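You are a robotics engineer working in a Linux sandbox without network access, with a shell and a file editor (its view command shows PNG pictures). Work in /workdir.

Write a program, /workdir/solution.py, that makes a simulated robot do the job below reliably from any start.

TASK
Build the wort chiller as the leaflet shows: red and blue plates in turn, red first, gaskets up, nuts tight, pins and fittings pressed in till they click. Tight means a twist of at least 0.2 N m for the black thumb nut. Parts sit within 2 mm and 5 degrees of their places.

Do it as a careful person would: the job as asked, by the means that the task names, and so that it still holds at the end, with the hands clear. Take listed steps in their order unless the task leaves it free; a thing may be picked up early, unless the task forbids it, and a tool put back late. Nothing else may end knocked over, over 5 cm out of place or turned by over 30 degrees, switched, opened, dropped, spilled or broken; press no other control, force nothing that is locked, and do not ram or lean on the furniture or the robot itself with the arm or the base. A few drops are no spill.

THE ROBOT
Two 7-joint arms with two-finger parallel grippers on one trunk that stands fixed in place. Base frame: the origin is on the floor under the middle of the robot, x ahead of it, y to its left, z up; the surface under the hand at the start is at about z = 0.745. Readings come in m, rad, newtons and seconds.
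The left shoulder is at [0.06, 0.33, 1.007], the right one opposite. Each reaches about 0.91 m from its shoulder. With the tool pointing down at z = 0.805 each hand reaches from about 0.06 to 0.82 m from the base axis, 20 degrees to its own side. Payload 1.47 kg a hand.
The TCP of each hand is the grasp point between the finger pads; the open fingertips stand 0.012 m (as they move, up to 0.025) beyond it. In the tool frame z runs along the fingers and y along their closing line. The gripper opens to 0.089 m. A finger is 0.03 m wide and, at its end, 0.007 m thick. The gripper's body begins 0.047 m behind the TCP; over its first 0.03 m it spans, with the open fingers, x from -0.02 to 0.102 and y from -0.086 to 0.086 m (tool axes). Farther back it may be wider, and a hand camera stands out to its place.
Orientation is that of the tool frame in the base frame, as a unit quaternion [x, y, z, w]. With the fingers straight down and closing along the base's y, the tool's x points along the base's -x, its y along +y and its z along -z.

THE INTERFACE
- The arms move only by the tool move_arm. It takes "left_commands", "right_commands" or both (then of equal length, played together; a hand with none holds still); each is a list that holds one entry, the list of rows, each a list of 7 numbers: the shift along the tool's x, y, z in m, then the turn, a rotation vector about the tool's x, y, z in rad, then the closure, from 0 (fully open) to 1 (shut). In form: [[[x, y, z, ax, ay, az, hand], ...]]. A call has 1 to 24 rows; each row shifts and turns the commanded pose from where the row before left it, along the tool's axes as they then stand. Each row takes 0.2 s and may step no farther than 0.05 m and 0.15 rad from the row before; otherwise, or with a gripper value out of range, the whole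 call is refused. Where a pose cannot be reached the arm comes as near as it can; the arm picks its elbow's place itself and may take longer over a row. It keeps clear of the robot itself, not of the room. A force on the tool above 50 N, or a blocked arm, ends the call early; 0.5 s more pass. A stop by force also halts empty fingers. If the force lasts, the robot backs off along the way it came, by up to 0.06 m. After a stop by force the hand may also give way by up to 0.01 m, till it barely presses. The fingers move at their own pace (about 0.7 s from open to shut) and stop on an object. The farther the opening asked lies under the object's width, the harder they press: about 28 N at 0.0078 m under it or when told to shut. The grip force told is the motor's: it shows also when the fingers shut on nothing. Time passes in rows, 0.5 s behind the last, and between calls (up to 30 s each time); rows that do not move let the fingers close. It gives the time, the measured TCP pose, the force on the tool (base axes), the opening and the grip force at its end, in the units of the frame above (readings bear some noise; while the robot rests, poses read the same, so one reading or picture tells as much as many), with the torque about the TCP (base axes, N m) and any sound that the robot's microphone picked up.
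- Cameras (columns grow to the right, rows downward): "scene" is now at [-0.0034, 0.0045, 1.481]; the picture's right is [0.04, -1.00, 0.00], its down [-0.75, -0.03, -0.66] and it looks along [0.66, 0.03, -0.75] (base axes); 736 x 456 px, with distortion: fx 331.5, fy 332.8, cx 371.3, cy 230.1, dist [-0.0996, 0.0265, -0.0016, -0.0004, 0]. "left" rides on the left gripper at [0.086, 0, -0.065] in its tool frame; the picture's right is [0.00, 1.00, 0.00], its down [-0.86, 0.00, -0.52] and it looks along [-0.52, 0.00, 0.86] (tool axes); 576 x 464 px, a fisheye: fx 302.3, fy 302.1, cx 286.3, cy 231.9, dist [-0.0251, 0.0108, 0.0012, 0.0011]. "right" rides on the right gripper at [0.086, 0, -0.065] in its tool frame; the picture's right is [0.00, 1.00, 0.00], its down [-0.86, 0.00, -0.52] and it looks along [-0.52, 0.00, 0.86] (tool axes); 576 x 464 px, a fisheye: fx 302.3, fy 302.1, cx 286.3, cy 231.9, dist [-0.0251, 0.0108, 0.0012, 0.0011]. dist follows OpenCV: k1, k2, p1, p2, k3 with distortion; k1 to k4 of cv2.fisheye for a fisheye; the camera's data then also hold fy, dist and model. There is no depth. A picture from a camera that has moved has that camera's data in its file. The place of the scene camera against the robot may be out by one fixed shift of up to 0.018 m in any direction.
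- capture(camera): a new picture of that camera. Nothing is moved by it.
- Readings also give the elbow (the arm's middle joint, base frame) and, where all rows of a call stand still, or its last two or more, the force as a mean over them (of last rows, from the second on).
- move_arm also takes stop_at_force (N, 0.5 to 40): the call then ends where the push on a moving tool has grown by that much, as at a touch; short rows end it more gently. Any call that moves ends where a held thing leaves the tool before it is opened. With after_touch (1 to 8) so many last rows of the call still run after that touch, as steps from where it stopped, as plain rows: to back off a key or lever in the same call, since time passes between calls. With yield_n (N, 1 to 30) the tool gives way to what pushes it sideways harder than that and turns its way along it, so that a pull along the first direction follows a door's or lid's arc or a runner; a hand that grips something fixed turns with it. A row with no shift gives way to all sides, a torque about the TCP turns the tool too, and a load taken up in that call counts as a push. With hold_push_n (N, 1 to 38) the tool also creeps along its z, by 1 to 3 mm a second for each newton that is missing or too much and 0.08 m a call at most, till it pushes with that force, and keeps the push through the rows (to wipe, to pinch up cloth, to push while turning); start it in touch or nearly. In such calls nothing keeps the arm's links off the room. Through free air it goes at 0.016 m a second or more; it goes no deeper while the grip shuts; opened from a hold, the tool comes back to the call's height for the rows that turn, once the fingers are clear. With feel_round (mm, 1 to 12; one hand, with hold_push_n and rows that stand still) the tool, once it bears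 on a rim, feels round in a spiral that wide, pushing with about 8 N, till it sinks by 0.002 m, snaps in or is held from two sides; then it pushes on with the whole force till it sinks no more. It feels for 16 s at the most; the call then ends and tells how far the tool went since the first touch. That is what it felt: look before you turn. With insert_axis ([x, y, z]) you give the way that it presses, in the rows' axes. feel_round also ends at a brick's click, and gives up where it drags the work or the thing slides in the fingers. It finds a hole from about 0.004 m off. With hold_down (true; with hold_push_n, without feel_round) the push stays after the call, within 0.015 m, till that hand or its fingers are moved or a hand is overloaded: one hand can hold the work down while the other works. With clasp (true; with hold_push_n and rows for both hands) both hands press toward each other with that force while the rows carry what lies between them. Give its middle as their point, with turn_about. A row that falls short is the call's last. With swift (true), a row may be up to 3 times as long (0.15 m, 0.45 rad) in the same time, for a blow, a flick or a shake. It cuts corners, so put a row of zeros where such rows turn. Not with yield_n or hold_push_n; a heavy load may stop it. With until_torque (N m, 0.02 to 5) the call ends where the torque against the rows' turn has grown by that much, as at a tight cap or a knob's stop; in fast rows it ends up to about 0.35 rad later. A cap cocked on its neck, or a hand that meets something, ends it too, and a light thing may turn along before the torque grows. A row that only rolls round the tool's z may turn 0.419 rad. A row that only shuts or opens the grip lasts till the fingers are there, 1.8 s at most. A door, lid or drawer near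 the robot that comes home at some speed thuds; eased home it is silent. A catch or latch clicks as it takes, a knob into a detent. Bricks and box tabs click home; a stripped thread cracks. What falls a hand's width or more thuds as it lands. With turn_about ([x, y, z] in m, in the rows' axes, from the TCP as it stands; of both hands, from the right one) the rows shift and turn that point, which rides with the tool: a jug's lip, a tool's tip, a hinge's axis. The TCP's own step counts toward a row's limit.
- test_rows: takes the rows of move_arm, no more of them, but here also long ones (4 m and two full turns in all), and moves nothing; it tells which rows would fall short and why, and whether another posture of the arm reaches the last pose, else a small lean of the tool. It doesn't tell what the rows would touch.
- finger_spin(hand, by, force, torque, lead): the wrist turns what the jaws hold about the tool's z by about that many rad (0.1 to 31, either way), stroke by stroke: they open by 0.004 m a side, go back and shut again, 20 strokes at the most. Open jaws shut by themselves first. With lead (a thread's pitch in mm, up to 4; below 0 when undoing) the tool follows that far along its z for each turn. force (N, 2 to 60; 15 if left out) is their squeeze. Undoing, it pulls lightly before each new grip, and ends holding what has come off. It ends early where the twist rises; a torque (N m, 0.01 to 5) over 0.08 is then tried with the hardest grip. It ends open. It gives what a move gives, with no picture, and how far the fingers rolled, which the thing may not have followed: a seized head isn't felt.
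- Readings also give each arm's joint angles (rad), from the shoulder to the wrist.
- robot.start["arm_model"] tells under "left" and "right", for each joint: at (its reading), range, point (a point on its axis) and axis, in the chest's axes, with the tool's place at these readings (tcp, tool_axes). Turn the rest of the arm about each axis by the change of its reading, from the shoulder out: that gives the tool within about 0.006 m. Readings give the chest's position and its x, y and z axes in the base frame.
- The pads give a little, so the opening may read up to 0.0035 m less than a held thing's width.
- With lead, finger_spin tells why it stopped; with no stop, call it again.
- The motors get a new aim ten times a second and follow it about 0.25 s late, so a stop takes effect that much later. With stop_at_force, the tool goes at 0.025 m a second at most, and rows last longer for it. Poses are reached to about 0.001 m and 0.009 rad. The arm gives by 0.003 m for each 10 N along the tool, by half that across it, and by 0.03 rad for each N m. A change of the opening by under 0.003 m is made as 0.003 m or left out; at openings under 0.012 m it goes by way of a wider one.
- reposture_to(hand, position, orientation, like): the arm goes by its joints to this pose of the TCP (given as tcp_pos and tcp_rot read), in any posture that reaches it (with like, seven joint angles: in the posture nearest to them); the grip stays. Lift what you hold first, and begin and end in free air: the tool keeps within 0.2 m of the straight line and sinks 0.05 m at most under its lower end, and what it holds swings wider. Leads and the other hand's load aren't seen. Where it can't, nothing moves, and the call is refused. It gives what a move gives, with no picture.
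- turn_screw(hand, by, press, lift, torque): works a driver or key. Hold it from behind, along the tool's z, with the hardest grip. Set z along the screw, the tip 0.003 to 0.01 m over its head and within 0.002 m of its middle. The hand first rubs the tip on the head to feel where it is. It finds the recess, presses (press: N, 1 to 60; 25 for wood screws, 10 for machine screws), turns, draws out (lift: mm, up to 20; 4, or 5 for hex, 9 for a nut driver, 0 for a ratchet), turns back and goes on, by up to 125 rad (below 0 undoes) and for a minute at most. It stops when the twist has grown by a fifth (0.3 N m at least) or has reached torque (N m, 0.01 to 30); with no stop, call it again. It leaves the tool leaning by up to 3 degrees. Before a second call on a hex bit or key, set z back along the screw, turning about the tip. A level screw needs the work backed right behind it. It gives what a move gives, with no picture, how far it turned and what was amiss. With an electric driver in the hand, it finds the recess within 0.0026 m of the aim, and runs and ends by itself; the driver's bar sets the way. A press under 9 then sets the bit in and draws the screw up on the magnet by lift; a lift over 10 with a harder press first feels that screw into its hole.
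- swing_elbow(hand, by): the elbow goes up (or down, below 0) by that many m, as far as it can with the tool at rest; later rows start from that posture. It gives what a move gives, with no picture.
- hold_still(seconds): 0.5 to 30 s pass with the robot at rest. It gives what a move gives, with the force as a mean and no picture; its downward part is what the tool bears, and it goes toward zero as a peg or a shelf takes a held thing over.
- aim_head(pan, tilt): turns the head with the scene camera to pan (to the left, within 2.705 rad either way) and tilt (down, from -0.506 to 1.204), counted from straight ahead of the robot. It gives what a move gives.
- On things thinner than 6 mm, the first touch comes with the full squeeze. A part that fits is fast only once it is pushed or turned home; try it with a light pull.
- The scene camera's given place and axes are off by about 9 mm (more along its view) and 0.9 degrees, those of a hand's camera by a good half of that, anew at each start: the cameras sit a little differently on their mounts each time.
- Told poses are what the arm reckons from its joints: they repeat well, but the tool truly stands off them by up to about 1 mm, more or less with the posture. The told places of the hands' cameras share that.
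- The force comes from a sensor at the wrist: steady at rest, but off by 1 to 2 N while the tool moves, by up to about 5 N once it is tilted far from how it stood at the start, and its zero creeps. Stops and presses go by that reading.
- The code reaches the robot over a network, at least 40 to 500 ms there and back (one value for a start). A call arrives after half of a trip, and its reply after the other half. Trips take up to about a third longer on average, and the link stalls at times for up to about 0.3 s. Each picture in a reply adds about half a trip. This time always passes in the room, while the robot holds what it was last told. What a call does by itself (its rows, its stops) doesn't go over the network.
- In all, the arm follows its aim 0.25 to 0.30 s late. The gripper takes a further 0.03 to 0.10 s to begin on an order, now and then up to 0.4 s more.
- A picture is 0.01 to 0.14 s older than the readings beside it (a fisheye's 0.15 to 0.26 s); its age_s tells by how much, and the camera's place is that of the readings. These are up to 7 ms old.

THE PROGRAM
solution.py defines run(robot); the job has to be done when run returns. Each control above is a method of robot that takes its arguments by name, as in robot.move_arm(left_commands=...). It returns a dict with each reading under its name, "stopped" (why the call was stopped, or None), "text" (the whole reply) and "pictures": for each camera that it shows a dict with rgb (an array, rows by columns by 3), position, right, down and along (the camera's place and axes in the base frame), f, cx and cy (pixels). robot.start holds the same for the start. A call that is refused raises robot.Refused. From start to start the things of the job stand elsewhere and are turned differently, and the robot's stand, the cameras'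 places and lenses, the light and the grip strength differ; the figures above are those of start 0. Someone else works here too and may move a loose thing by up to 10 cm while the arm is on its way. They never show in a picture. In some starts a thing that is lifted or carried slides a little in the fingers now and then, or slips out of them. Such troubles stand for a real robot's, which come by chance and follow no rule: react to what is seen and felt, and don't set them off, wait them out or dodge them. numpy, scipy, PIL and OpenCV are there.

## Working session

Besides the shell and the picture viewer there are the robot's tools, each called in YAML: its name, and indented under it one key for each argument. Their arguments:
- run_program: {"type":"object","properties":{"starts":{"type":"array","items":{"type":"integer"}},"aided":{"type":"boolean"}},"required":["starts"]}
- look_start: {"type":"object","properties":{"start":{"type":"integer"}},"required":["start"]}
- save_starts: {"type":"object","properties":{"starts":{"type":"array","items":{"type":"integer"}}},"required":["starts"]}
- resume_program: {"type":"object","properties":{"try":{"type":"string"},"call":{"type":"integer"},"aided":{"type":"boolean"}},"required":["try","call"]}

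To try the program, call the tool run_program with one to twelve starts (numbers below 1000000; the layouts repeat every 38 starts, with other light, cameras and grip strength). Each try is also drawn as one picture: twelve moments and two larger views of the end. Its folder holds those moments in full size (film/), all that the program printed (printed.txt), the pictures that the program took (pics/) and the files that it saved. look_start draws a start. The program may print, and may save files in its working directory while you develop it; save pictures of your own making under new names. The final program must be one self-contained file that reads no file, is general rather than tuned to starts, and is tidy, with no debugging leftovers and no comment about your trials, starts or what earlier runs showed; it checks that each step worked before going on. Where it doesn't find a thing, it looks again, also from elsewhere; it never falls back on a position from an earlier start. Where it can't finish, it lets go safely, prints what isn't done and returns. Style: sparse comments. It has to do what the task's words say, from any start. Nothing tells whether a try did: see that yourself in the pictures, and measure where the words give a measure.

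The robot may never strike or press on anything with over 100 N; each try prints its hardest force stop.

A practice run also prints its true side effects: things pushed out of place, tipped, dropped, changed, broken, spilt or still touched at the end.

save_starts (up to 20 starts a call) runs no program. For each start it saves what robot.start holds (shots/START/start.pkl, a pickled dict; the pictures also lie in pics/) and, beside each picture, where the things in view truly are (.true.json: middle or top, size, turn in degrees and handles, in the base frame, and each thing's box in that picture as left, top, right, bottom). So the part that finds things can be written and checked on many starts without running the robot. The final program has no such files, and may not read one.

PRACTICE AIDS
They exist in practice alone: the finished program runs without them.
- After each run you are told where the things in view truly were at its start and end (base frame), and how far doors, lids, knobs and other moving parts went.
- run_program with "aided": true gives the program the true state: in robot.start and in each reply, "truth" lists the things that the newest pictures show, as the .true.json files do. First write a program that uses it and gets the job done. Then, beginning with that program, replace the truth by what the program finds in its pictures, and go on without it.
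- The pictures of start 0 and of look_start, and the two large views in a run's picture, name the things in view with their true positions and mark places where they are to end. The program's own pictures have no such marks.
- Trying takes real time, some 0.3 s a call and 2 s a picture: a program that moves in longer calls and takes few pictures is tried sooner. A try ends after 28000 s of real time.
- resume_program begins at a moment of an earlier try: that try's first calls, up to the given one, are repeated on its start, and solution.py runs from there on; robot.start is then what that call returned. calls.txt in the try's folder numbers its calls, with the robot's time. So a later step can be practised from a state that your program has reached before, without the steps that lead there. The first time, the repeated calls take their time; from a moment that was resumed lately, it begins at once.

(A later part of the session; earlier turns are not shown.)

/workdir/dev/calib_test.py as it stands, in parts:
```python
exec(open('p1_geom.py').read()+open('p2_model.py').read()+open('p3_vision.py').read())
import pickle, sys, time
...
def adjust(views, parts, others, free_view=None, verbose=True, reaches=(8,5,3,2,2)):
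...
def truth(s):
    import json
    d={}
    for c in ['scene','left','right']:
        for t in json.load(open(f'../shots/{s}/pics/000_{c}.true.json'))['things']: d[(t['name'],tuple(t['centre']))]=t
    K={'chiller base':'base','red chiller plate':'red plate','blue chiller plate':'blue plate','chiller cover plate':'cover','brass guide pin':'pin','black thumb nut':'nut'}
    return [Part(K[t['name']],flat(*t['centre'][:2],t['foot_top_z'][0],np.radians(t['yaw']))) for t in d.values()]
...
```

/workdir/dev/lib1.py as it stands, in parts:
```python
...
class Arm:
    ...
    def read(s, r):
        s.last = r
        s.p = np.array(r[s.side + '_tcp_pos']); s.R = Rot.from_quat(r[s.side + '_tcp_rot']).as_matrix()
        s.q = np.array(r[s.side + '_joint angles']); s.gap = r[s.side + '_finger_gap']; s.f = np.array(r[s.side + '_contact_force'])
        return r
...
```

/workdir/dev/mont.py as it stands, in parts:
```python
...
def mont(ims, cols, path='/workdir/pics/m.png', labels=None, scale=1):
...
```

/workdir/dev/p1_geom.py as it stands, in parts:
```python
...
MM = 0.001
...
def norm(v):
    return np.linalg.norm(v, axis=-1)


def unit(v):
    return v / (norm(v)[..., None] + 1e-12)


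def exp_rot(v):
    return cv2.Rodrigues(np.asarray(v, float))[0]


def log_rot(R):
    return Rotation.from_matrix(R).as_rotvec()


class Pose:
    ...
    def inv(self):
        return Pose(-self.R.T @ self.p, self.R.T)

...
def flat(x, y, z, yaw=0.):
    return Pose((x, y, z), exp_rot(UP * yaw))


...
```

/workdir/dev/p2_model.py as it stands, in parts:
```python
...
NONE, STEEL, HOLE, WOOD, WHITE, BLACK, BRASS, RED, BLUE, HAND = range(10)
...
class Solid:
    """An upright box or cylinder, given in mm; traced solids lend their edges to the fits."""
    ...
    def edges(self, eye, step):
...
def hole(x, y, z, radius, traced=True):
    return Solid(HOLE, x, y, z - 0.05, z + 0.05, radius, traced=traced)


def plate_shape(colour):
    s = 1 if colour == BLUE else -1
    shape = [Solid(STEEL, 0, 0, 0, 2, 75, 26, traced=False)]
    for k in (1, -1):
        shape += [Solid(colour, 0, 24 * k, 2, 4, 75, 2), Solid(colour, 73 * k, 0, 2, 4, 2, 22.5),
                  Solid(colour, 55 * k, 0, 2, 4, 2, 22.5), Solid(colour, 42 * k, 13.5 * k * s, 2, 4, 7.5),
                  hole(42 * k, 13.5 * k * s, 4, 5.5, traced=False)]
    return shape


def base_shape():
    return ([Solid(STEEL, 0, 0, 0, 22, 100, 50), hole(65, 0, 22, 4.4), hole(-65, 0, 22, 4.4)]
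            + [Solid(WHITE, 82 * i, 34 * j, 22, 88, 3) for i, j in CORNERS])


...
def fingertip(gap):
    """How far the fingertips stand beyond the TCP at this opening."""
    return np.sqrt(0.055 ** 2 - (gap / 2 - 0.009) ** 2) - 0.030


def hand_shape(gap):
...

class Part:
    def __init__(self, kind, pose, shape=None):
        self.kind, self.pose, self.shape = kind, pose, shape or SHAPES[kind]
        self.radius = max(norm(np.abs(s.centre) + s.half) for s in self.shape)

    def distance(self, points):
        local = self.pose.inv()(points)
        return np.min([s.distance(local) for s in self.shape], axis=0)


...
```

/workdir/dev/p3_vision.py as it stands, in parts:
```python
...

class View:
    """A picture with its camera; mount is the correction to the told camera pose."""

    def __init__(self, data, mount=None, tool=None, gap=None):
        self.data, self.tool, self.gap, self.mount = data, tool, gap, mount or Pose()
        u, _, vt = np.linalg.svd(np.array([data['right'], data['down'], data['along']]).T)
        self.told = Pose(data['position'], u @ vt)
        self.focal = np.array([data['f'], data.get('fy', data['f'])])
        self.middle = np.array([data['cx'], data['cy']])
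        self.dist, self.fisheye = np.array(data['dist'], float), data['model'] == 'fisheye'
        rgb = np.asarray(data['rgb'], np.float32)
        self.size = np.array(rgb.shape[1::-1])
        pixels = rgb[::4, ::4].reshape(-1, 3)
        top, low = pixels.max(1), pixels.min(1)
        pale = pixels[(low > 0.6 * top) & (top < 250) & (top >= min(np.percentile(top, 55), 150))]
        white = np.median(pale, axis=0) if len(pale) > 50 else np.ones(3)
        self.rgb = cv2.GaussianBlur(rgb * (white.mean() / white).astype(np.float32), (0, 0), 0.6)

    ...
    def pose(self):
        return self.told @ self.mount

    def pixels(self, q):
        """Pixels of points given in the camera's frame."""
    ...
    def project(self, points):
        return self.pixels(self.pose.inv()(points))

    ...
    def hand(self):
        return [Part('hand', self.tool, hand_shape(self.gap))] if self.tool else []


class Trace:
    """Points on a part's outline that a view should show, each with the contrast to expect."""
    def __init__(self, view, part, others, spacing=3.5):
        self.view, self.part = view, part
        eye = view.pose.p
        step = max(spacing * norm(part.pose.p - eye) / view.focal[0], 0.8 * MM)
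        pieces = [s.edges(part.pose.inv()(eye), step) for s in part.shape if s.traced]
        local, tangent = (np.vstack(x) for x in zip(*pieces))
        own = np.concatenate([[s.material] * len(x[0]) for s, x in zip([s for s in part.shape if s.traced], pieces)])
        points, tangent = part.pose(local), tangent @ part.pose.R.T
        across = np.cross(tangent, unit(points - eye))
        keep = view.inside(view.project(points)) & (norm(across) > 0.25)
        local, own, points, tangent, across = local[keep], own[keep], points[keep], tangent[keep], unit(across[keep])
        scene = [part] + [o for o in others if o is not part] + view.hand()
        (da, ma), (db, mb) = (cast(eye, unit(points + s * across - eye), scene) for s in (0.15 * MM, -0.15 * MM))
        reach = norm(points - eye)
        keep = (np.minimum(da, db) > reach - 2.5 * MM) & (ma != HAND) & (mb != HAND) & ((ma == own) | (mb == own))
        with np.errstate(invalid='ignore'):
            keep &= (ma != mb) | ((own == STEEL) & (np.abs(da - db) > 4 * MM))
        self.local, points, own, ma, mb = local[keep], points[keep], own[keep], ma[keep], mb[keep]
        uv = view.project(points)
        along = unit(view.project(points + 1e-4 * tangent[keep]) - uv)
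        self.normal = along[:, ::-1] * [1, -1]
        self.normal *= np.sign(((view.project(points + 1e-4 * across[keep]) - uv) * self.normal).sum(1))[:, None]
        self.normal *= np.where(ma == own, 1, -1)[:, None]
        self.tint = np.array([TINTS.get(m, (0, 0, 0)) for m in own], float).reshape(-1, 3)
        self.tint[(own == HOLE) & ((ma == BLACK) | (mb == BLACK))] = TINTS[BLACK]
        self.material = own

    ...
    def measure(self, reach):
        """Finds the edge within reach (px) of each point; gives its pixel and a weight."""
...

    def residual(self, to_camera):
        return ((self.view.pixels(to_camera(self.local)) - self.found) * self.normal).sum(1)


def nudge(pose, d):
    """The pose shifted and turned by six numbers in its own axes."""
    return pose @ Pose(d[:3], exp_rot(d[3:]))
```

```bash
cd /workdir; d=$(ls -d runs/* | tail -1); echo $d; cut -c1-260 $d/printed.txt | head -28
```

```text
runs/005_start0
jump [ 0.0001 -0.296   0.      2.191  -0.      1.2466 -0.    ] [-0.03  -0.3    0.023  2.194  0.012  1.244 -0.012] [ 0.2  0.7 -0.4] None 3.6
jump [ 0.0771 -0.292   0.      2.1877  0.      1.2461  0.077 ] [ 0.065 -0.293  0.01   2.187  0.003  1.248  0.072] [ 0.3  0.1 -0.1] None 7.2
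left go [0.68 0.3  0.88] err mm [-0.4 -0.2  0. ] mrad [ 0.0966  2.9126 -4.5956] q [-0.028  0.508  0.03   1.641  0.199  0.888 -1.115] None 9.6
[0.7195 0.2406 0.9602] [-0.8392 -0.5439 -0.0019] [-0.1806  0.282  -0.9423] 0.217 [-0.028  0.508  0.03   1.641  0.199  0.888 -1.115]
[0.7195 0.2404 0.96  ] [-0.8399 -0.5429 -0.0007] [-0.1816  0.2822 -0.942 ] 0.226 [-0.028  0.51   0.03   1.639  0.197  0.89  -1.115]
[0.7195 0.2404 0.96  ] [-0.8399 -0.5429 -0.0007] [-0.1816  0.2822 -0.942 ] 0.224 [-0.028  0.51   0.03   1.639  0.197  0.89  -1.115]
[0.7195 0.2404 0.96  ] [-0.8399 -0.5429 -0.0007] [-0.1816  0.2822 -0.942 ] 0.229 [-0.028  0.51   0.03   1.639  0.197  0.89  -1.115]
jump [ 0.0846  0.4998 -0.      1.6556 -0.1611  0.8685  0.8795] [ 0.103  0.503 -0.024  1.649 -0.14   0.874  0.867] [-0.4 -0.1  0. ] None 3.200000000000001
[0.7376 0.3484 0.9573] [ 0.6448 -0.7643 -0.0013] [-0.2815 -0.2358 -0.9302] 0.219 [ 0.103  0.503 -0.024  1.649 -0.14   0.874  0.867]
[0.7376 0.3484 0.9574] [ 0.6441 -0.7649 -0.0014] [-0.2817 -0.2354 -0.9302] 0.238 [ 0.103  0.503 -0.024  1.649 -0.14   0.874  0.866]
[0.7376 0.3484 0.9574] [ 0.6441 -0.7649 -0.0015] [-0.2818 -0.2354 -0.9302] 0.243 [ 0.103  0.503 -0.024  1.649 -0.14   0.874  0.866]
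[0.7376 0.3484 0.9574] [ 0.6441 -0.7649 -0.0015] [-0.2818 -0.2354 -0.9301] 0.238 [ 0.103  0.503 -0.024  1.649 -0.14   0.874  0.866]
jump [ 0.4191  0.5131  0.      1.5683  0.1755  0.9693 -1.0702] [ 0.393  0.513  0.033  1.571  0.155  0.967 -1.058] [ 0.   0.3 -0.2] None 3.0
left go [0.62 0.05 0.88] err mm [ 0.7 -0.3  0.2] mrad [ 0.4596 -2.5729 -1.4194] q [ 0.391  0.534  0.037  1.597  0.159  0.92  -1.065] None 25.9
left go [0.62 0.05 0.88] err mm [-0.7 -0.3  0.4] mrad [ 0.2142  0.2328 -1.6649] q [ 0.389  0.538  0.037  1.59   0.159  0.922 -1.065] None 26.7
left go [0.62 0.05 0.88] err mm [ 0.2  0.5 -0.7] mrad [0.1498 0.9695 6.7545] q [ 0.389  0.536  0.038  1.59   0.157  0.923 -1.072] None 27.6
left go [0.62 0.05 0.88] err mm [ 0.  -0.4  0.3] mrad [ 0.2142  0.2328 -1.6649] q [ 0.389  0.534  0.037  1.595  0.159  0.918 -1.065] None 28.4
left go [0.62 0.05 0.88] err mm [ 0.  -0.4  0.2] mrad [ 0.2142  0.2328 -1.6649] q [ 0.389  0.534  0.037  1.595  0.159  0.92  -1.065] None 29.2
0 1 [[0.9, -0.1, 0.0, 0.0, 1.3, 0.0, 0.0], [0.2, -0.0, 0.0, 0.0, 0.2, 0.0, 0.0], [0.4, -0.0, 0.0, 0.0, -0.5, 0.0, 0.0]]
0 -1 [[0.0, 0.0, 0.0, -1.0, 0.1, 0.0, 0.0], [0.0, 0.0, 0.0, -0.1, 0.0, 0.0, 0.0], [0.0, 0.0, 0.0, -0.4, -0.1, 0.0, 0.0]]
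1 1 [[0.0, 0.0, -0.6, -0.0, -0.0, 0.0, 0.0], [0.0, 0.0, 0.9, -0.1, 0.0, 0.0, 1.2], [0.0, 0.0, 0.6, -0.3, 0.1, 0.0, -0.2]]
1 -1 [[-0.1, 0.1, 0.1, 0.0, 0.0, 0.1, -0.1], [-0.0, -1.0, -0.1, 0.0, -0.9, -0.1, 0.1], [0.2, 0.1, -0.2, 0.0, 0.2, -0.2, 0.1]]
roll [np.float64(-1.063), np.float64(-1.072), np.float64(-1.072), np.float64(-1.072), np.float64(-1.08), np.float64(-1.08)]
roll [np.float64(-1.08), np.float64(-1.08), np.float64(-1.072), np.float64(-1.072), np.float64(-1.072), np.float64(-1.063)]
jump [ 0.0533  0.041  -0.      2.2736 -0.0966  0.288   0.1383] [ 0.082  0.038 -0.03   2.279 -0.084  0.283  0.126] [0.7 0.  0.2] None 2.200000000000003
jump [ 0.0486  0.5898 -0.      1.4759 -0.      1.0761 -2.0459] [ 0.03   0.588  0.024  1.478 -0.017  1.073 -2.035] [0.2 0.1 0.3] None 3.3999999999999915
jump [ 0.0486  0.5898 -0.      1.476  -0.      1.076  -0.9987] [ 0.047  0.59   0.002  1.477 -0.003  1.077 -1.   ] [ 0.5 -0.1  0.2] None 2.0999999999999943
jump [ 0.0486  0.5898 -0.      1.476  -0.      1.076   0.0485] [ 0.052  0.592 -0.007  1.473  0.003  1.082  0.045] [ 0.4 -0.3  0.4] None 2.1000000000000085
```

```bash
cd /workdir/dev; cat > t1.py <<'EOF'
exec(open('calib_test.py').read().split("if __name__")[0])
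S=pickle.load(open('../runs/005_start0/shots.pkl','rb'))
print([(i,s['name']) for i,s in enumerate(S)])
M=pickle.load(open('mount0.pkl','rb'))
out={}
for side,ks in (('left',range(0,18)),('right',[29,30,31,32,33,34,39,40])):
  for fv in (None,[0.0005]*3+[0.002]*3):
    W=truth(0)
    V=[View(S[k],Pose(*M[side]),Pose(S[k]['tcp'],S[k]['R']),S[k]['gap']) for k in ks]
    parts=[p for p in W if 'plate' in p.kind and (p.pose.p[1]>0)==(side=='left')]
    x=adjust(V,parts,W,fv,reaches=(5,3,2,2),verbose=True); print( V[0].mount.p*1000, log_rot(V[0].mount.R)*1000)
    if fv: print(x[19:].reshape(-1,6)*1000)
    for p in parts: print(p.kind,p.pose.p*1000,np.degrees(p.pose.yaw))
EOF
python3 t1.py
```

```text
[(0, 'settle'), (1, 'settle'), (2, 'settle'), (3, 'settle'), (4, 'settle'), (5, 'settle'), (6, 'settle'), (7, 'settle'), (8, 'over'), (9, 'over'), (10, 'over'), (11, 'over'), (12, 'over'), (13, 'over'), (14, 'plate'), (15, 'plate'), (16, 'plate'), (17, 'plate'), (18, 'pins'), (19, 'pins'), (20, 'pins'), (21, 'fit'), (22, 'fit'), (23, 'base'), (24, 'base'), (25, 'base'), (26, 'base'), (27, 'base'), (28, 'over'), (29, 'over'), (30, 'over'), (31, 'over'), (32, 'over'), (33, 'over'), (34, 'cover'), (35, 'cover'), (36, 'cover'), (37, 'cover'), (38, 'plate'), (39, 'plate'), (40, 'base'), (41, 'base')]
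5 24059 med 0.329 mean -0.160 [-0.063 -0.974  2.091  1.613  0.339  0.833 -0.701]
3 24346 med 0.327 mean -0.155 [-0.068 -1.102  2.158  1.324  0.463  0.622 -0.865]
2 24071 med 0.315 mean -0.128 [-0.082 -1.171  2.156  1.157  0.559  0.502 -0.97 ]
2 24033 med 0.313 mean -0.124 [-0.092 -1.174  2.149  1.147  0.604  0.49  -0.977]
[-2.726  4.878  5.018] [-7.81  -3.738  1.519]
red plate [773.687 212.596 759.023] 4.497518941724393
red plate [760.324 382.65  759.023] 4.499589051788969
blue plate [766.969 297.604 759.023] 4.501019375725123
blue plate [753.656 467.472 759.023] 4.501835345812793
5 24059 med 0.277 mean -0.153 [ 0.094 -0.857  1.433  1.663 -1.071  2.769 -0.276]
3 24293 med 0.273 mean -0.143 [ 0.125 -0.844  1.408  1.876 -1.189  2.704 -0.368]
2 24157 med 0.264 mean -0.125 [ 0.121 -0.875  1.422  1.83  -1.143  2.54  -0.504]
2 24135 med 0.262 mean -0.122 [ 0.109 -0.88   1.429  1.832 -1.054  2.486 -0.526]
[-2.523  5.165  4.297] [-7.129 -5.387  3.523]
[[-0.053 -0.185 -1.22   0.635 -1.491  1.21 ]
 [-0.052  0.051  0.034 -0.429  0.242 -0.337]
 [-0.042  0.019  0.09  -0.519  0.139 -0.405]
 [-0.05   0.002  0.014 -0.478  0.324 -0.433]
 [-0.008  0.092 -0.521  0.824  0.212 -0.481]
 [ 0.024  0.081 -0.064  0.464 -0.397  0.18 ]
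 [ 0.033  0.068 -0.045  0.514 -0.366  0.206]
 [ 0.023  0.067 -0.032  0.542 -0.385  0.202]
 [ 0.279 -0.029 -0.499 -0.76  -0.062  0.152]
 [ 0.117  0.165 -0.399 -0.424  1.691  0.353]
 [-0.091  0.063  0.323 -1.643  0.492 -0.442]
 [-0.045 -0.031  0.467 -0.022 -0.975 -0.19 ]
 [-0.034 -0.01   0.183  0.368 -0.558 -0.076]
 [ 0.039 -0.128 -0.183  0.171  0.095 -0.562]
 [ 0.06   0.074  0.397  0.641  0.11   0.262]
 [-0.073  0.033  0.603  1.361  1.178  0.565]
 [-0.05  -0.329  0.564  0.205 -0.25   0.291]
 [-0.072 -0.01   0.298 -1.397 -0.028 -0.425]]
red plate [773.538 212.539 759.474] 4.37318800288436
red plate [760.565 382.761 759.474] 4.345537656913491
blue plate [767.057 297.621 759.474] 4.362996363184987
blue plate [754.067 467.816 759.474] 4.346188099923
5 9616 med 0.344 mean -0.247 [ 0.361 -1.586  2.427 -1.64  -1.597  4.286 -0.431]
3 9934 med 0.319 mean -0.238 [ 0.392 -1.815  2.707 -1.687 -1.72   4.663 -0.843]
2 9855 med 0.308 mean -0.211 [ 0.405 -1.929  2.862 -1.584 -1.733  4.745 -1.119]
2 9850 med 0.307 mean -0.209 [ 0.393 -1.948  2.892 -1.583 -1.673  4.726 -1.156]
[-2.124 -2.63  -1.313] [ 0.648 -7.971 -7.999]
blue plate [ 595.427 -159.3    758.844] 1.3605682062134272
red plate [ 599.454 -329.733  758.844] 1.3785544741571474
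blue plate [ 601.335 -415.12   758.844] 1.5717035867564793
red plate [ 597.468 -244.532  758.844] 1.3100018321355484
5 9616 med 0.306 mean -0.236 [ 0.573 -1.122  1.782 -0.046 -2.049  3.167  0.082]
3 9881 med 0.294 mean -0.226 [ 0.593 -1.327  2.057 -0.184 -2.219  3.527 -0.312]
2 9776 med 0.280 mean -0.213 [ 0.563 -1.324  2.076 -0.005 -2.159  3.731 -0.416]
2 9731 med 0.277 mean -0.204 [ 0.56  -1.323  2.091  0.068 -2.139  3.789 -0.455]
[-1.943 -2.006 -2.112] [ 2.299 -8.446 -8.932]
[[-0.072 -0.025 -0.149 -1.887 -1.756 -1.25 ]
 [ 0.087 -0.159 -0.028 -0.271 -2.322 -0.997]
 [ 0.073  0.285 -0.002  3.166  0.071 -0.082]
 [-0.119 -0.033 -0.082 -0.241  2.721  1.241]
 [ 0.121  0.059  0.02  -2.055  0.84   1.021]
 [-0.169 -0.096  0.196  0.937 -1.209 -0.491]
 [-0.064  0.001  0.005  0.079  0.612  0.336]
 [ 0.146 -0.042  0.055  0.271  0.983  0.328]]
blue plate [ 595.777 -159.308  759.545] 1.3858190010525073
red plate [ 599.874 -329.851  759.545] 1.3923954448356735
blue plate [ 601.869 -415.255  759.545] 1.3910459672029531
red plate [ 597.864 -244.624  759.545] 1.3652160408019276
```

```bash
cd /workdir/dev; cat > t2.py <<'EOF'
exec(open('calib_test.py').read().split("if __name__")[0])
S=pickle.load(open('../runs/005_start0/shots.pkl','rb'))
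M=pickle.load(open('mount0.pkl','rb'))
for side,ks in (('left',[1,5,9,10,11,12,13,14,15,16,17]),('right',[29,30,31,32,33,34,38,39])):
    W=truth(0)
    V=[View(S[k],Pose(*M[side]),Pose(S[k]['tcp'],S[k]['R']),S[k]['gap']) for k in ks]
    parts=[p for p in W if 'plate' in p.kind and (p.pose.p[1]>0)==(side=='left')]
    x=adjust(V,parts,W,[0.0005]*3+[0.002]*3,reaches=(5,3,2),verbose=False)
    cls=[(0,75),(0,71),(0,57),(0,53),(1,26),(1,22),(2,2),'ring','bias']
    rows=[];rs=[];ws=[]
    nv=len(V); n=len(cls)+6*nv+3*4
    for i,v in enumerate(V):
        for j,p in enumerate(parts):
            t=Trace(v,p,W,2.5)
            if len(t)<50: continue
            t.measure(2.5); T=v.pose.inv()@p.pose; r=t.residual(T); L=t.local.copy()
            J=np.zeros((len(t),n))
            for k,c in enumerate(cls):
                D=np.zeros_like(L)
                rc=np.c_[np.sign(L[:,0])*0.042,np.sign(L[:,1])*0.0135]; ring=abs(norm(L[:,:2]-rc)-0.0075)<1e-6
                if c=='bias': J[:,k]=-1; continue
                if c=='ring': D[ring,:2]=unit(L[:,:2]-rc)[ring]
                else:
                    m=(abs(abs(L[:,c[0]])-c[1]*MM)<1e-7)&(~ring|(c[0]==2)); D[m,c[0]]=np.sign(L[m,c[0]])
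                t.local=L+D*1e-5; J[:,k]=(t.residual(T)-r)*100; t.local=L
            for k in range(6): J[:,len(cls)+6*i+k]=(t.residual(nudge(v.pose,np.eye(6)[k]*1e-6).inv()@p.pose)-r)*1e3
            for kk,k in enumerate((0,1,5)): J[:,len(cls)+6*nv+3*j+kk]=(t.residual(v.pose.inv()@nudge(p.pose,np.eye(6)[k]*1e-6))-r)*1e3
            rows.append(J);rs.append(r);ws.append(t.weight)
    J=np.vstack(rows);r=np.concatenate(rs);w0=np.concatenate(ws)
    pr=np.r_[[0.01]*len(cls),[0.001]*6*nv,[0.01,1e4,0.01]*4]
    ys=np.array([(parts[0].pose.inv()(p.pose.p))[1] for p in parts]); print('spacing',np.diff(np.sort(ys))*1000)
    d=np.zeros(n)
    for it in range(6):
        w=w0/(1+((r+J@d)/0.4)**2); d=-np.linalg.solve(J.T@(J*w[:,None])+np.diag(pr),J.T@(w*r))
    print(side,list(zip(cls,np.round(d,2))),np.median(abs(r+J@d)))
S4=pickle.load(open('../runs/004_start0/shots.pkl','rb'))
ims=[]
for k in (27,29):
    c=S4[k]; ims.append(cv2.resize(c['rgb'][240:464,60:520],None,fx=3.6,fy=3.6,interpolation=cv2.INTER_CUBIC)[:500])
ims.append(cv2.resize((255*(S[25]['rgb'][240:464,60:520]/255.)**0.6).astype(np.uint8),None,fx=3.6,fy=3.6,interpolation=cv2.INTER_CUBIC)[:500])
mont([(255*(i/255.)**0.6) for i in ims],1)
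EOF
python3 t2.py
```

```text
spacing [85.382 85.422 85.288]
left [((0, 75), np.float64(-0.05)), ((0, 71), np.float64(1.22)), ((0, 57), np.float64(-0.17)), ((0, 53), np.float64(0.21)), ((1, 26), np.float64(-0.17)), ((1, 22), np.float64(0.06)), ((2, 2), np.float64(1.53)), ('ring', np.float64(-0.14)), ('bias', np.float64(0.42))] 0.16606400265937948
spacing [85.436 85.28  85.355]
right [((0, 75), np.float64(-0.09)), ((0, 71), np.float64(1.18)), ((0, 57), np.float64(-0.23)), ((0, 53), np.float64(0.23)), ((1, 26), np.float64(-0.21)), ((1, 22), np.float64(0.1)), ((2, 2), np.float64(1.34)), ('ring', np.float64(-0.18)), ('bias', np.float64(0.41))] 0.17944339240050855
```

View /workdir/pics/m.png

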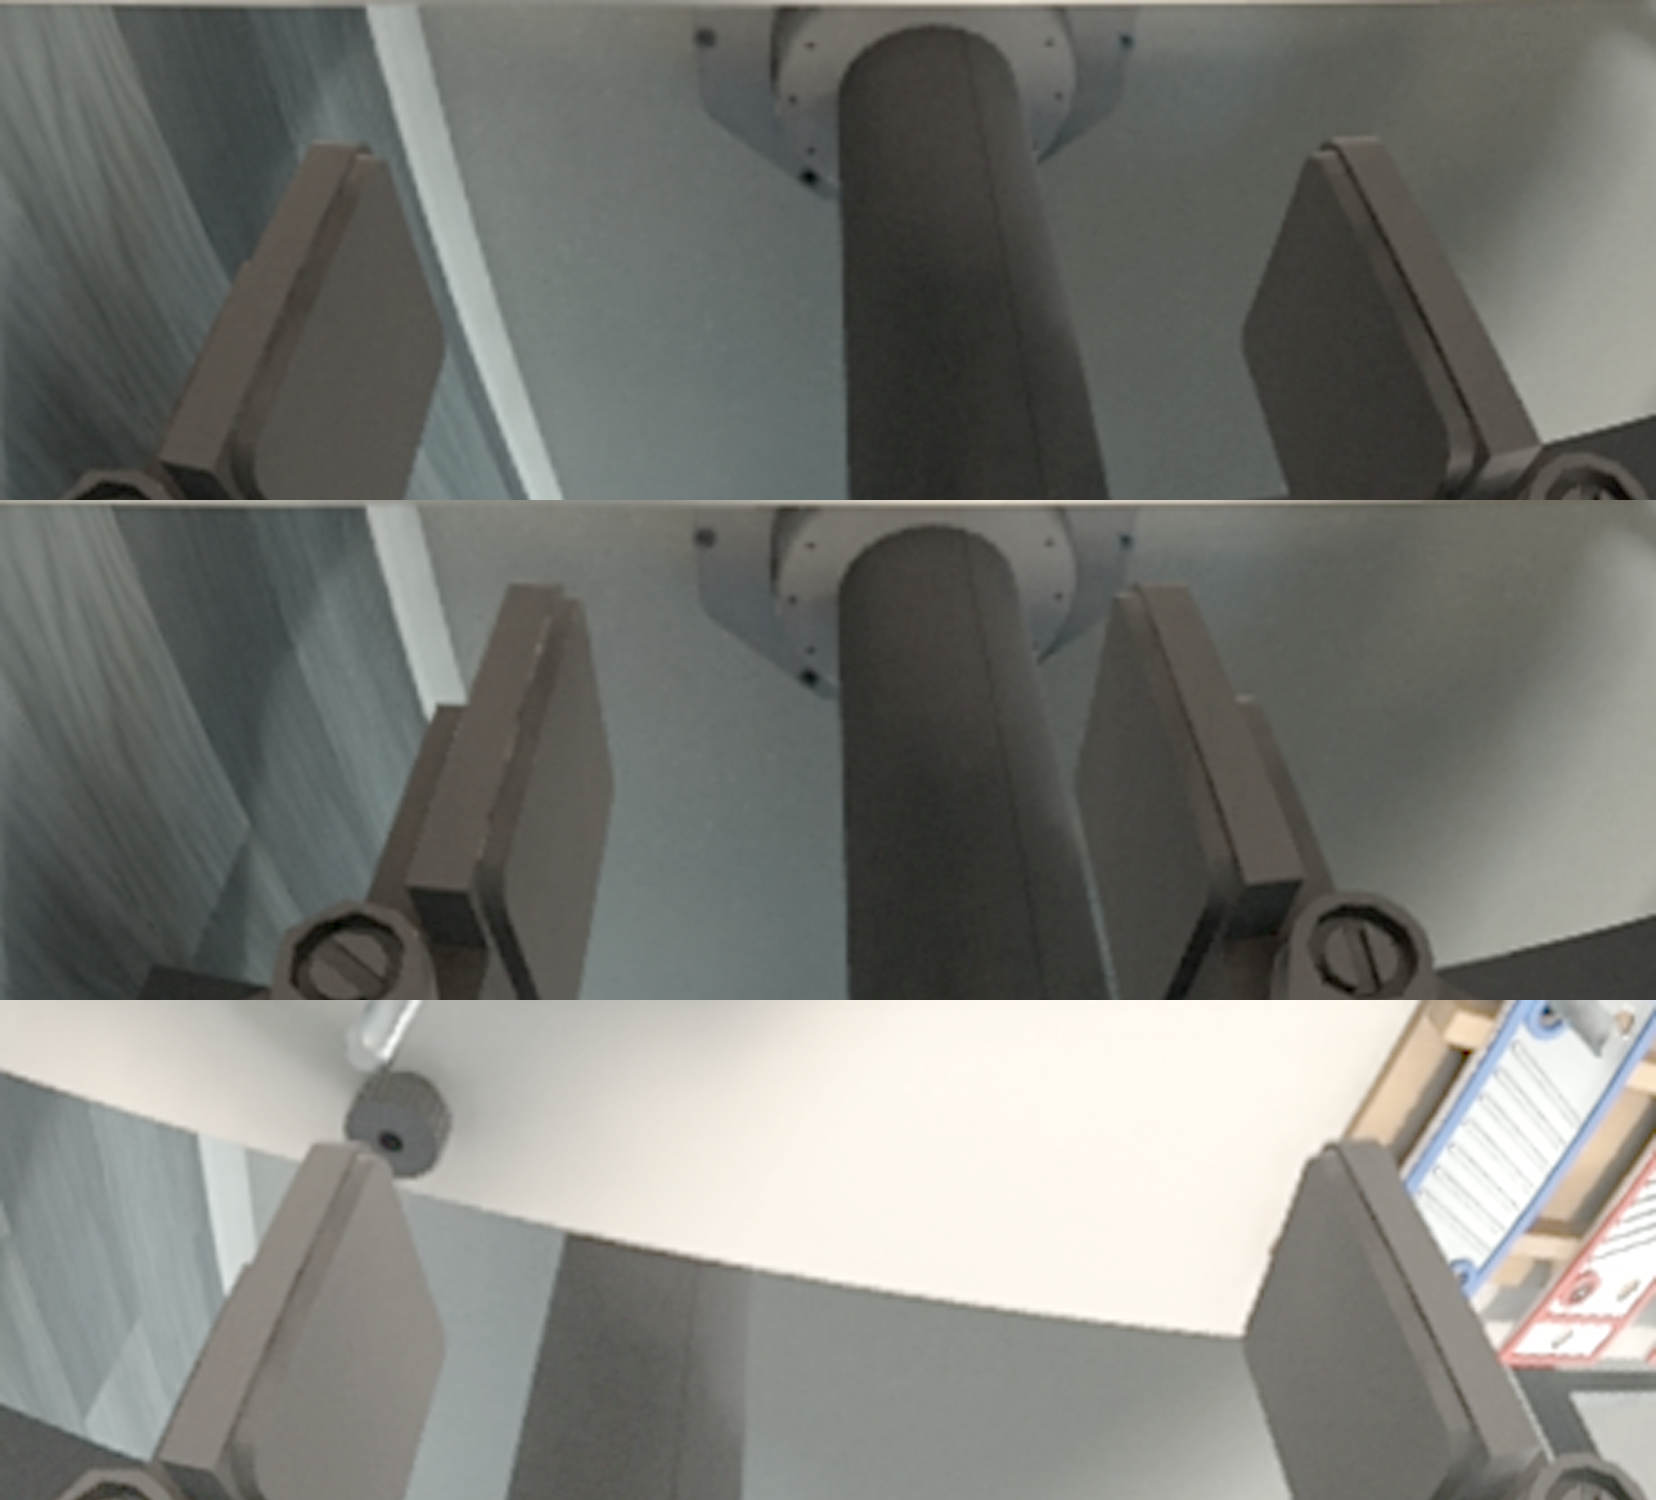

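```bash
cd /workdir/dev; python3 - <<'EOF'
s=open('p2_model.py').read()
a=s.index('def plate_shape'); b=s.index('def base_shape')
s=s[:a]+'''def plate_shape(colour):
    s = 1 if colour == BLUE else -1
    shape = [Solid(STEEL, 0, 0, 0, 3.4, 75, 26, traced=False)]
    for k in (1, -1):
        shape += [Solid(colour, 0, 23.85 * k, 3.4, 4, 74.7, 1.95), Solid(colour, 73.3 * k, 0, 3.4, 4, 1.5, 22.5),
                  Solid(colour, 54.8 * k, 0, 3.4, 4, 1.9, 22.5), Solid(colour, 42 * k, 13.5 * k * s, 3.4, 4, 7.4),
                  hole(42 * k, 13.5 * k * s, 4, 5.5, traced=False)]
    return shape


'''+s[b:]
a=s.index('class Part:')
s=s[:a]+'''def finger_shape(gap):
    y, z = gap / 2 / MM, fingertip(gap) / MM
    shape = []
    for k in (1, -1):
        shape += [Solid(BLACK, 0, k * (y + 4.5), z - 36, z, 16, 2.5), Solid(BLACK, 0, k * (y + 1), z - 36, z - 1, 15, 1),
                  Solid(HAND, 0, k * (y + 20), z - 70, z - 30, 22, 21, traced=False),
                  Solid(HAND, 0, k * (y + 10), z - 40, z - 9, 9, 3, traced=False)]
    return shape


'''+s[a:]
open('p2_model.py','w').write(s)
s=open('p3_vision.py').read()
a=s.index('class View'); b=s.index("        self.focal = ")
s=s[:a]+'''class View:
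    """A picture with its camera, which sits at mount on tool (the scene camera: on the base frame)."""

    def __init__(self, data, tool=None, mount=None, gap=None):
        self.data, self.tool, self.mount, self.gap = data, tool or Pose(), mount or told_pose(data), gap
'''+s[b:]
s=s.replace("return self.told @ self.mount","return self.tool @ self.mount").replace("hand_shape(self.gap))] if self.tool else []","hand_shape(self.gap))] if self.gap is not None else []")
s=s.replace("class View:",'''def told_pose(data):
    u, _, vt = np.linalg.svd(np.array([data['right'], data['down'], data['along']]).T)
    return Pose(data['position'], u @ vt)


class View:''')
s=s.replace("if o is not part] + view.hand()","if o is not part] + (view.hand() if part.kind != 'fingers' else [])")
a=s.index("    def residual")
s=s[:a]+'''    def residual(self):
        """Distances to the found edges (px), and how they change as the points move in the base frame."""
        camera = self.view.pose
        q = camera.inv()(self.part.pose(self.local))
        r = ((self.view.pixels(q + 1e-6 * np.eye(4, 3, -1)[:, None]) - self.found) * self.normal).sum(-1)
        return r[0], (r[1:] - r[0]).T / 1e-6 @ camera.R.T

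    def agreement(self):
        self.measure(2.5)
        return (self.weight > 0.25) & (np.abs(self.residual()[0]) < 1.2)


class Freedom:
    """Six unknowns with a prior (mm, degrees) that move the named poses about a frame."""

    def __init__(self, frame, sigma, targets):
        self.frame, self.x = frame, np.zeros(6)
        self.sigma = np.maximum(np.r_[np.array(sigma[:3]) * MM, np.radians(sigma[3:])], 1e-7)
        self.targets = [(thing, name, getattr(thing, name)) for thing, name in targets]

    def apply(self):
        change = self.frame @ Pose(self.x[:3], exp_rot(self.x[3:])) @ self.frame.inv()
        for thing, name, first in self.targets:
            setattr(thing, name, change @ first)

    def jacobian(self, trace, gradient):
        for thing, name, _ in self.targets:
            if thing is trace.part or thing is trace.view and (name == 'mount' or trace.part.kind != 'fingers'):
                frame = trace.view.tool @ self.frame if name == 'mount' else self.frame
                g = gradient @ frame.R * (1 if name == 'pose' else -1)
                return np.c_[g, np.cross(frame.inv()(trace.part.pose(trace.local)) - self.x[:3], g)]
        return None


def refine(pairs, others, freedoms, reaches=(4, 2.5, 2.5)):
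    """Moves the freedoms till the outlines of the (view, part) pairs lie on the pictures' edges."""
    sigma = np.concatenate([f.sigma for f in freedoms])
    traces = []
    for reach in reaches:
        traces = [t for t in (Trace(view, part, others) for view, part in pairs) if len(t) > 5]
        for t in traces:
            t.measure(reach)
        for _ in range(3):
            x = np.concatenate([f.x for f in freedoms])
            H, g = np.diag(sigma ** -2), x / sigma ** 2
            for t in traces:
                r, gradient = t.residual()
                blocks = [(k, f.jacobian(t, gradient)) for k, f in enumerate(freedoms)]
                index = np.concatenate([6 * k + np.arange(6) for k, J in blocks if J is not None])
                J = np.hstack([J for _, J in blocks if J is not None])
                w = 0.5 * t.weight / (1 + (r / (0.25 * reach)) ** 2)
                H[np.ix_(index, index)] += J.T @ (J * w[:, None])
                g[index] += J.T @ (w * r)
            for f, d in zip(freedoms, np.linalg.solve(H, g).reshape(-1, 6)):
                f.x = f.x - d
                f.apply()
    return traces


def quality(traces):
    """The share of outline points that lie on an edge, and their number."""
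    good = np.concatenate([t.agreement() for t in traces] + [[]])
    return (good.mean() if len(good) > 12 else 0.), len(good)


def calibrate(views, plates, others):
    """Finds where a hand camera sits on its tool, from the fingers and from plates seen in several views."""
    fingers = [(v, Part('fingers', v.tool, finger_shape(v.gap))) for v in views]
    freedoms = [Freedom(views[0].mount, [5, 5, 5, .5, .5, .5], [(v, 'mount') for v in views])]
    freedoms += [Freedom(p.pose, [15, 15, 1, .1, .1, 5], [(p, 'pose')]) for p in plates]
    freedoms += [Freedom(v.tool, [.3, .3, .3, .08, .08, .08], [(v, 'tool')]) for v in views]
    traces = []
    for reach in (10, 6, 4, 2.5, 2.5):
        for view, part in fingers:
            part.pose = view.tool
        traces = refine(fingers + [(v, p) for v in views for p in plates], others, freedoms, [reach])
    return traces


'''
open('p3_vision.py','w').write(s)
EOF
cat > dv.py <<'EOF'
import pickle, sys, time, json, glob
for _f in sorted(glob.glob('/workdir/dev/p[0-9]*_*.py')): exec(compile(open(_f).read(),_f,'exec'))
from mont import mont
np.set_printoptions(precision=3, suppress=True, linewidth=160)
NOM=Pose((0.0863,0,-0.0648),np.array([[0,1,0],[-0.8557,0,-0.5175],[-0.5175,0,0.8557]]).T/1.0)
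u,_,vt=np.linalg.svd(NOM.R); NOM.R=u@vt
def draw(view, traces, scale=2, gamma=0.8):
    im=cv2.resize((255*(view.data['rgb']/255.)**gamma).astype(np.uint8),None,fx=scale,fy=scale,interpolation=cv2.INTER_CUBIC)
    for t in traces:
        if not len(t): continue
        for u,g in zip(view.project(t.part.pose(t.local)),t.agreement()):
            x,y=np.round((u+0.5)*scale-1).astype(int)
            im[y:y+2,x:x+2]=(0,255,0) if g else (255,0,255)
    return im
def truth(s):
    d={}
    for c in ['scene','left','right']:
        for t in json.load(open(f'/workdir/shots/{s%38}/pics/000_{c}.true.json'))['things']: d[(t['name'],tuple(t['centre']))]=t
    K={'chiller base':'base','red chiller plate':'red plate','blue chiller plate':'blue plate','chiller cover plate':'cover','brass guide pin':'pin','black thumb nut':'nut'}
    return [Part(K[t['name']],flat(*t['centre'][:2],t['foot_top_z'][0],np.radians(t['yaw']))) for t in d.values()]
def oldview(c,mount=NOM):
    return View(c,Pose(c['tcp'],told_pose(c).R@NOM.R.T),mount,c['gap'])
EOF
cat > t3.py <<'EOF'
from dv import *
S=pickle.load(open('../runs/005_start0/shots.pkl','rb'))
G={'left':[-2.6,5.2,4,-8,-4,2],'right':[-2.,-2.2,-2.,1,-8,-9]}
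out={}
for side,ks in (('left',[1,5,8,9,10,11,12,13,14,15,16,17]),('right',[28,29,30,31,32,33,38,39])):
    W=truth(0); g=np.array(G[side])*MM
    V=[oldview(S[k],NOM@Pose(g[:3],exp_rot(g[3:]))) for k in ks]
    parts=[p for p in W if 'plate' in p.kind and (p.pose.p[1]>0)==(side=='left')]
    for use in (0,1):
        t=time.time()
        if use: T=calibrate(V,parts,W)
        else:
            F=[Freedom(V[0].mount,[5,5,5,.5,.5,.5],[(v,'mount') for v in V])]+[Freedom(p.pose,[15,15,1,.1,.1,5],[(p,'pose')]) for p in parts]+[Freedom(v.tool,[.3,.3,.3,.08,.08,.08],[(v,'tool')]) for v in V]
            T=refine([(v,p) for v in V for p in parts],W,F,(6,4,2.5,2.5))
        m=NOM.inv()@V[0].mount
        print(side,use,V[0].mount.p*1000,log_rot(m.R)*1000,quality(T),time.time()-t,[np.round(p.pose.p*1000,1) for p in parts])
    print(quality([t for t in T if t.part.kind=='fingers']))
    out[side]=(V[0].mount.p,V[0].mount.R)
    v=V[2 if side=='left' else 0]
    if side=='left': ims=[]
    ims.append(draw(v,[t for t in T if t.view is v and t.part.kind=='fingers'],4)[4*260:4*400,4*90:4*490])
mont(ims,1)
pickle.dump(out,open('mount0.pkl','wb'))
EOF
python3 t3.py
```

```text
left 0 [ 79.041  -2.532 -63.025] [-6.242 -4.302  1.8  ] (np.float64(0.9789248773855194), 20593) 2.56242036819458 [array([773. , 212.6, 760. ]), array([759.7, 381.9, 759.9]), array([766.3, 297.2, 760.2]), array([753.1, 466.4, 760.1])]
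left 1 [ 79.161  -2.818 -62.398] [-6.497 -4.161  1.713] (np.float64(0.9632319971303022), 22302) 3.773615837097168 [array([773.2, 212.7, 759.5]), array([759.9, 382. , 759.4]), array([766.5, 297.4, 759.6]), array([753.3, 466.5, 759.6])]
(np.float64(0.767065868263473), 1670)
right 0 [ 88.965  -2.008 -65.707] [  0.754  -8.461 -10.058] (np.float64(0.9768237572627502), 15490) 1.8744986057281494 [array([ 595.7, -159.5,  760. ]), array([ 600. , -329.2,  759.8]), array([ 602. , -414.1,  760. ]), array([ 597.9, -244.4,  759.8])]
right 1 [ 88.915  -1.943 -65.079] [ 0.758 -9.584 -7.169] (np.float64(0.9649090909090909), 16500) 2.762138843536377 [array([ 596. , -159.4,  759.4]), array([ 599.7, -329.1,  759.3]), array([ 601.5, -414. ,  759.4]), array([ 597.9, -244.3,  759.2])]
(np.float64(0.786), 1000)
```

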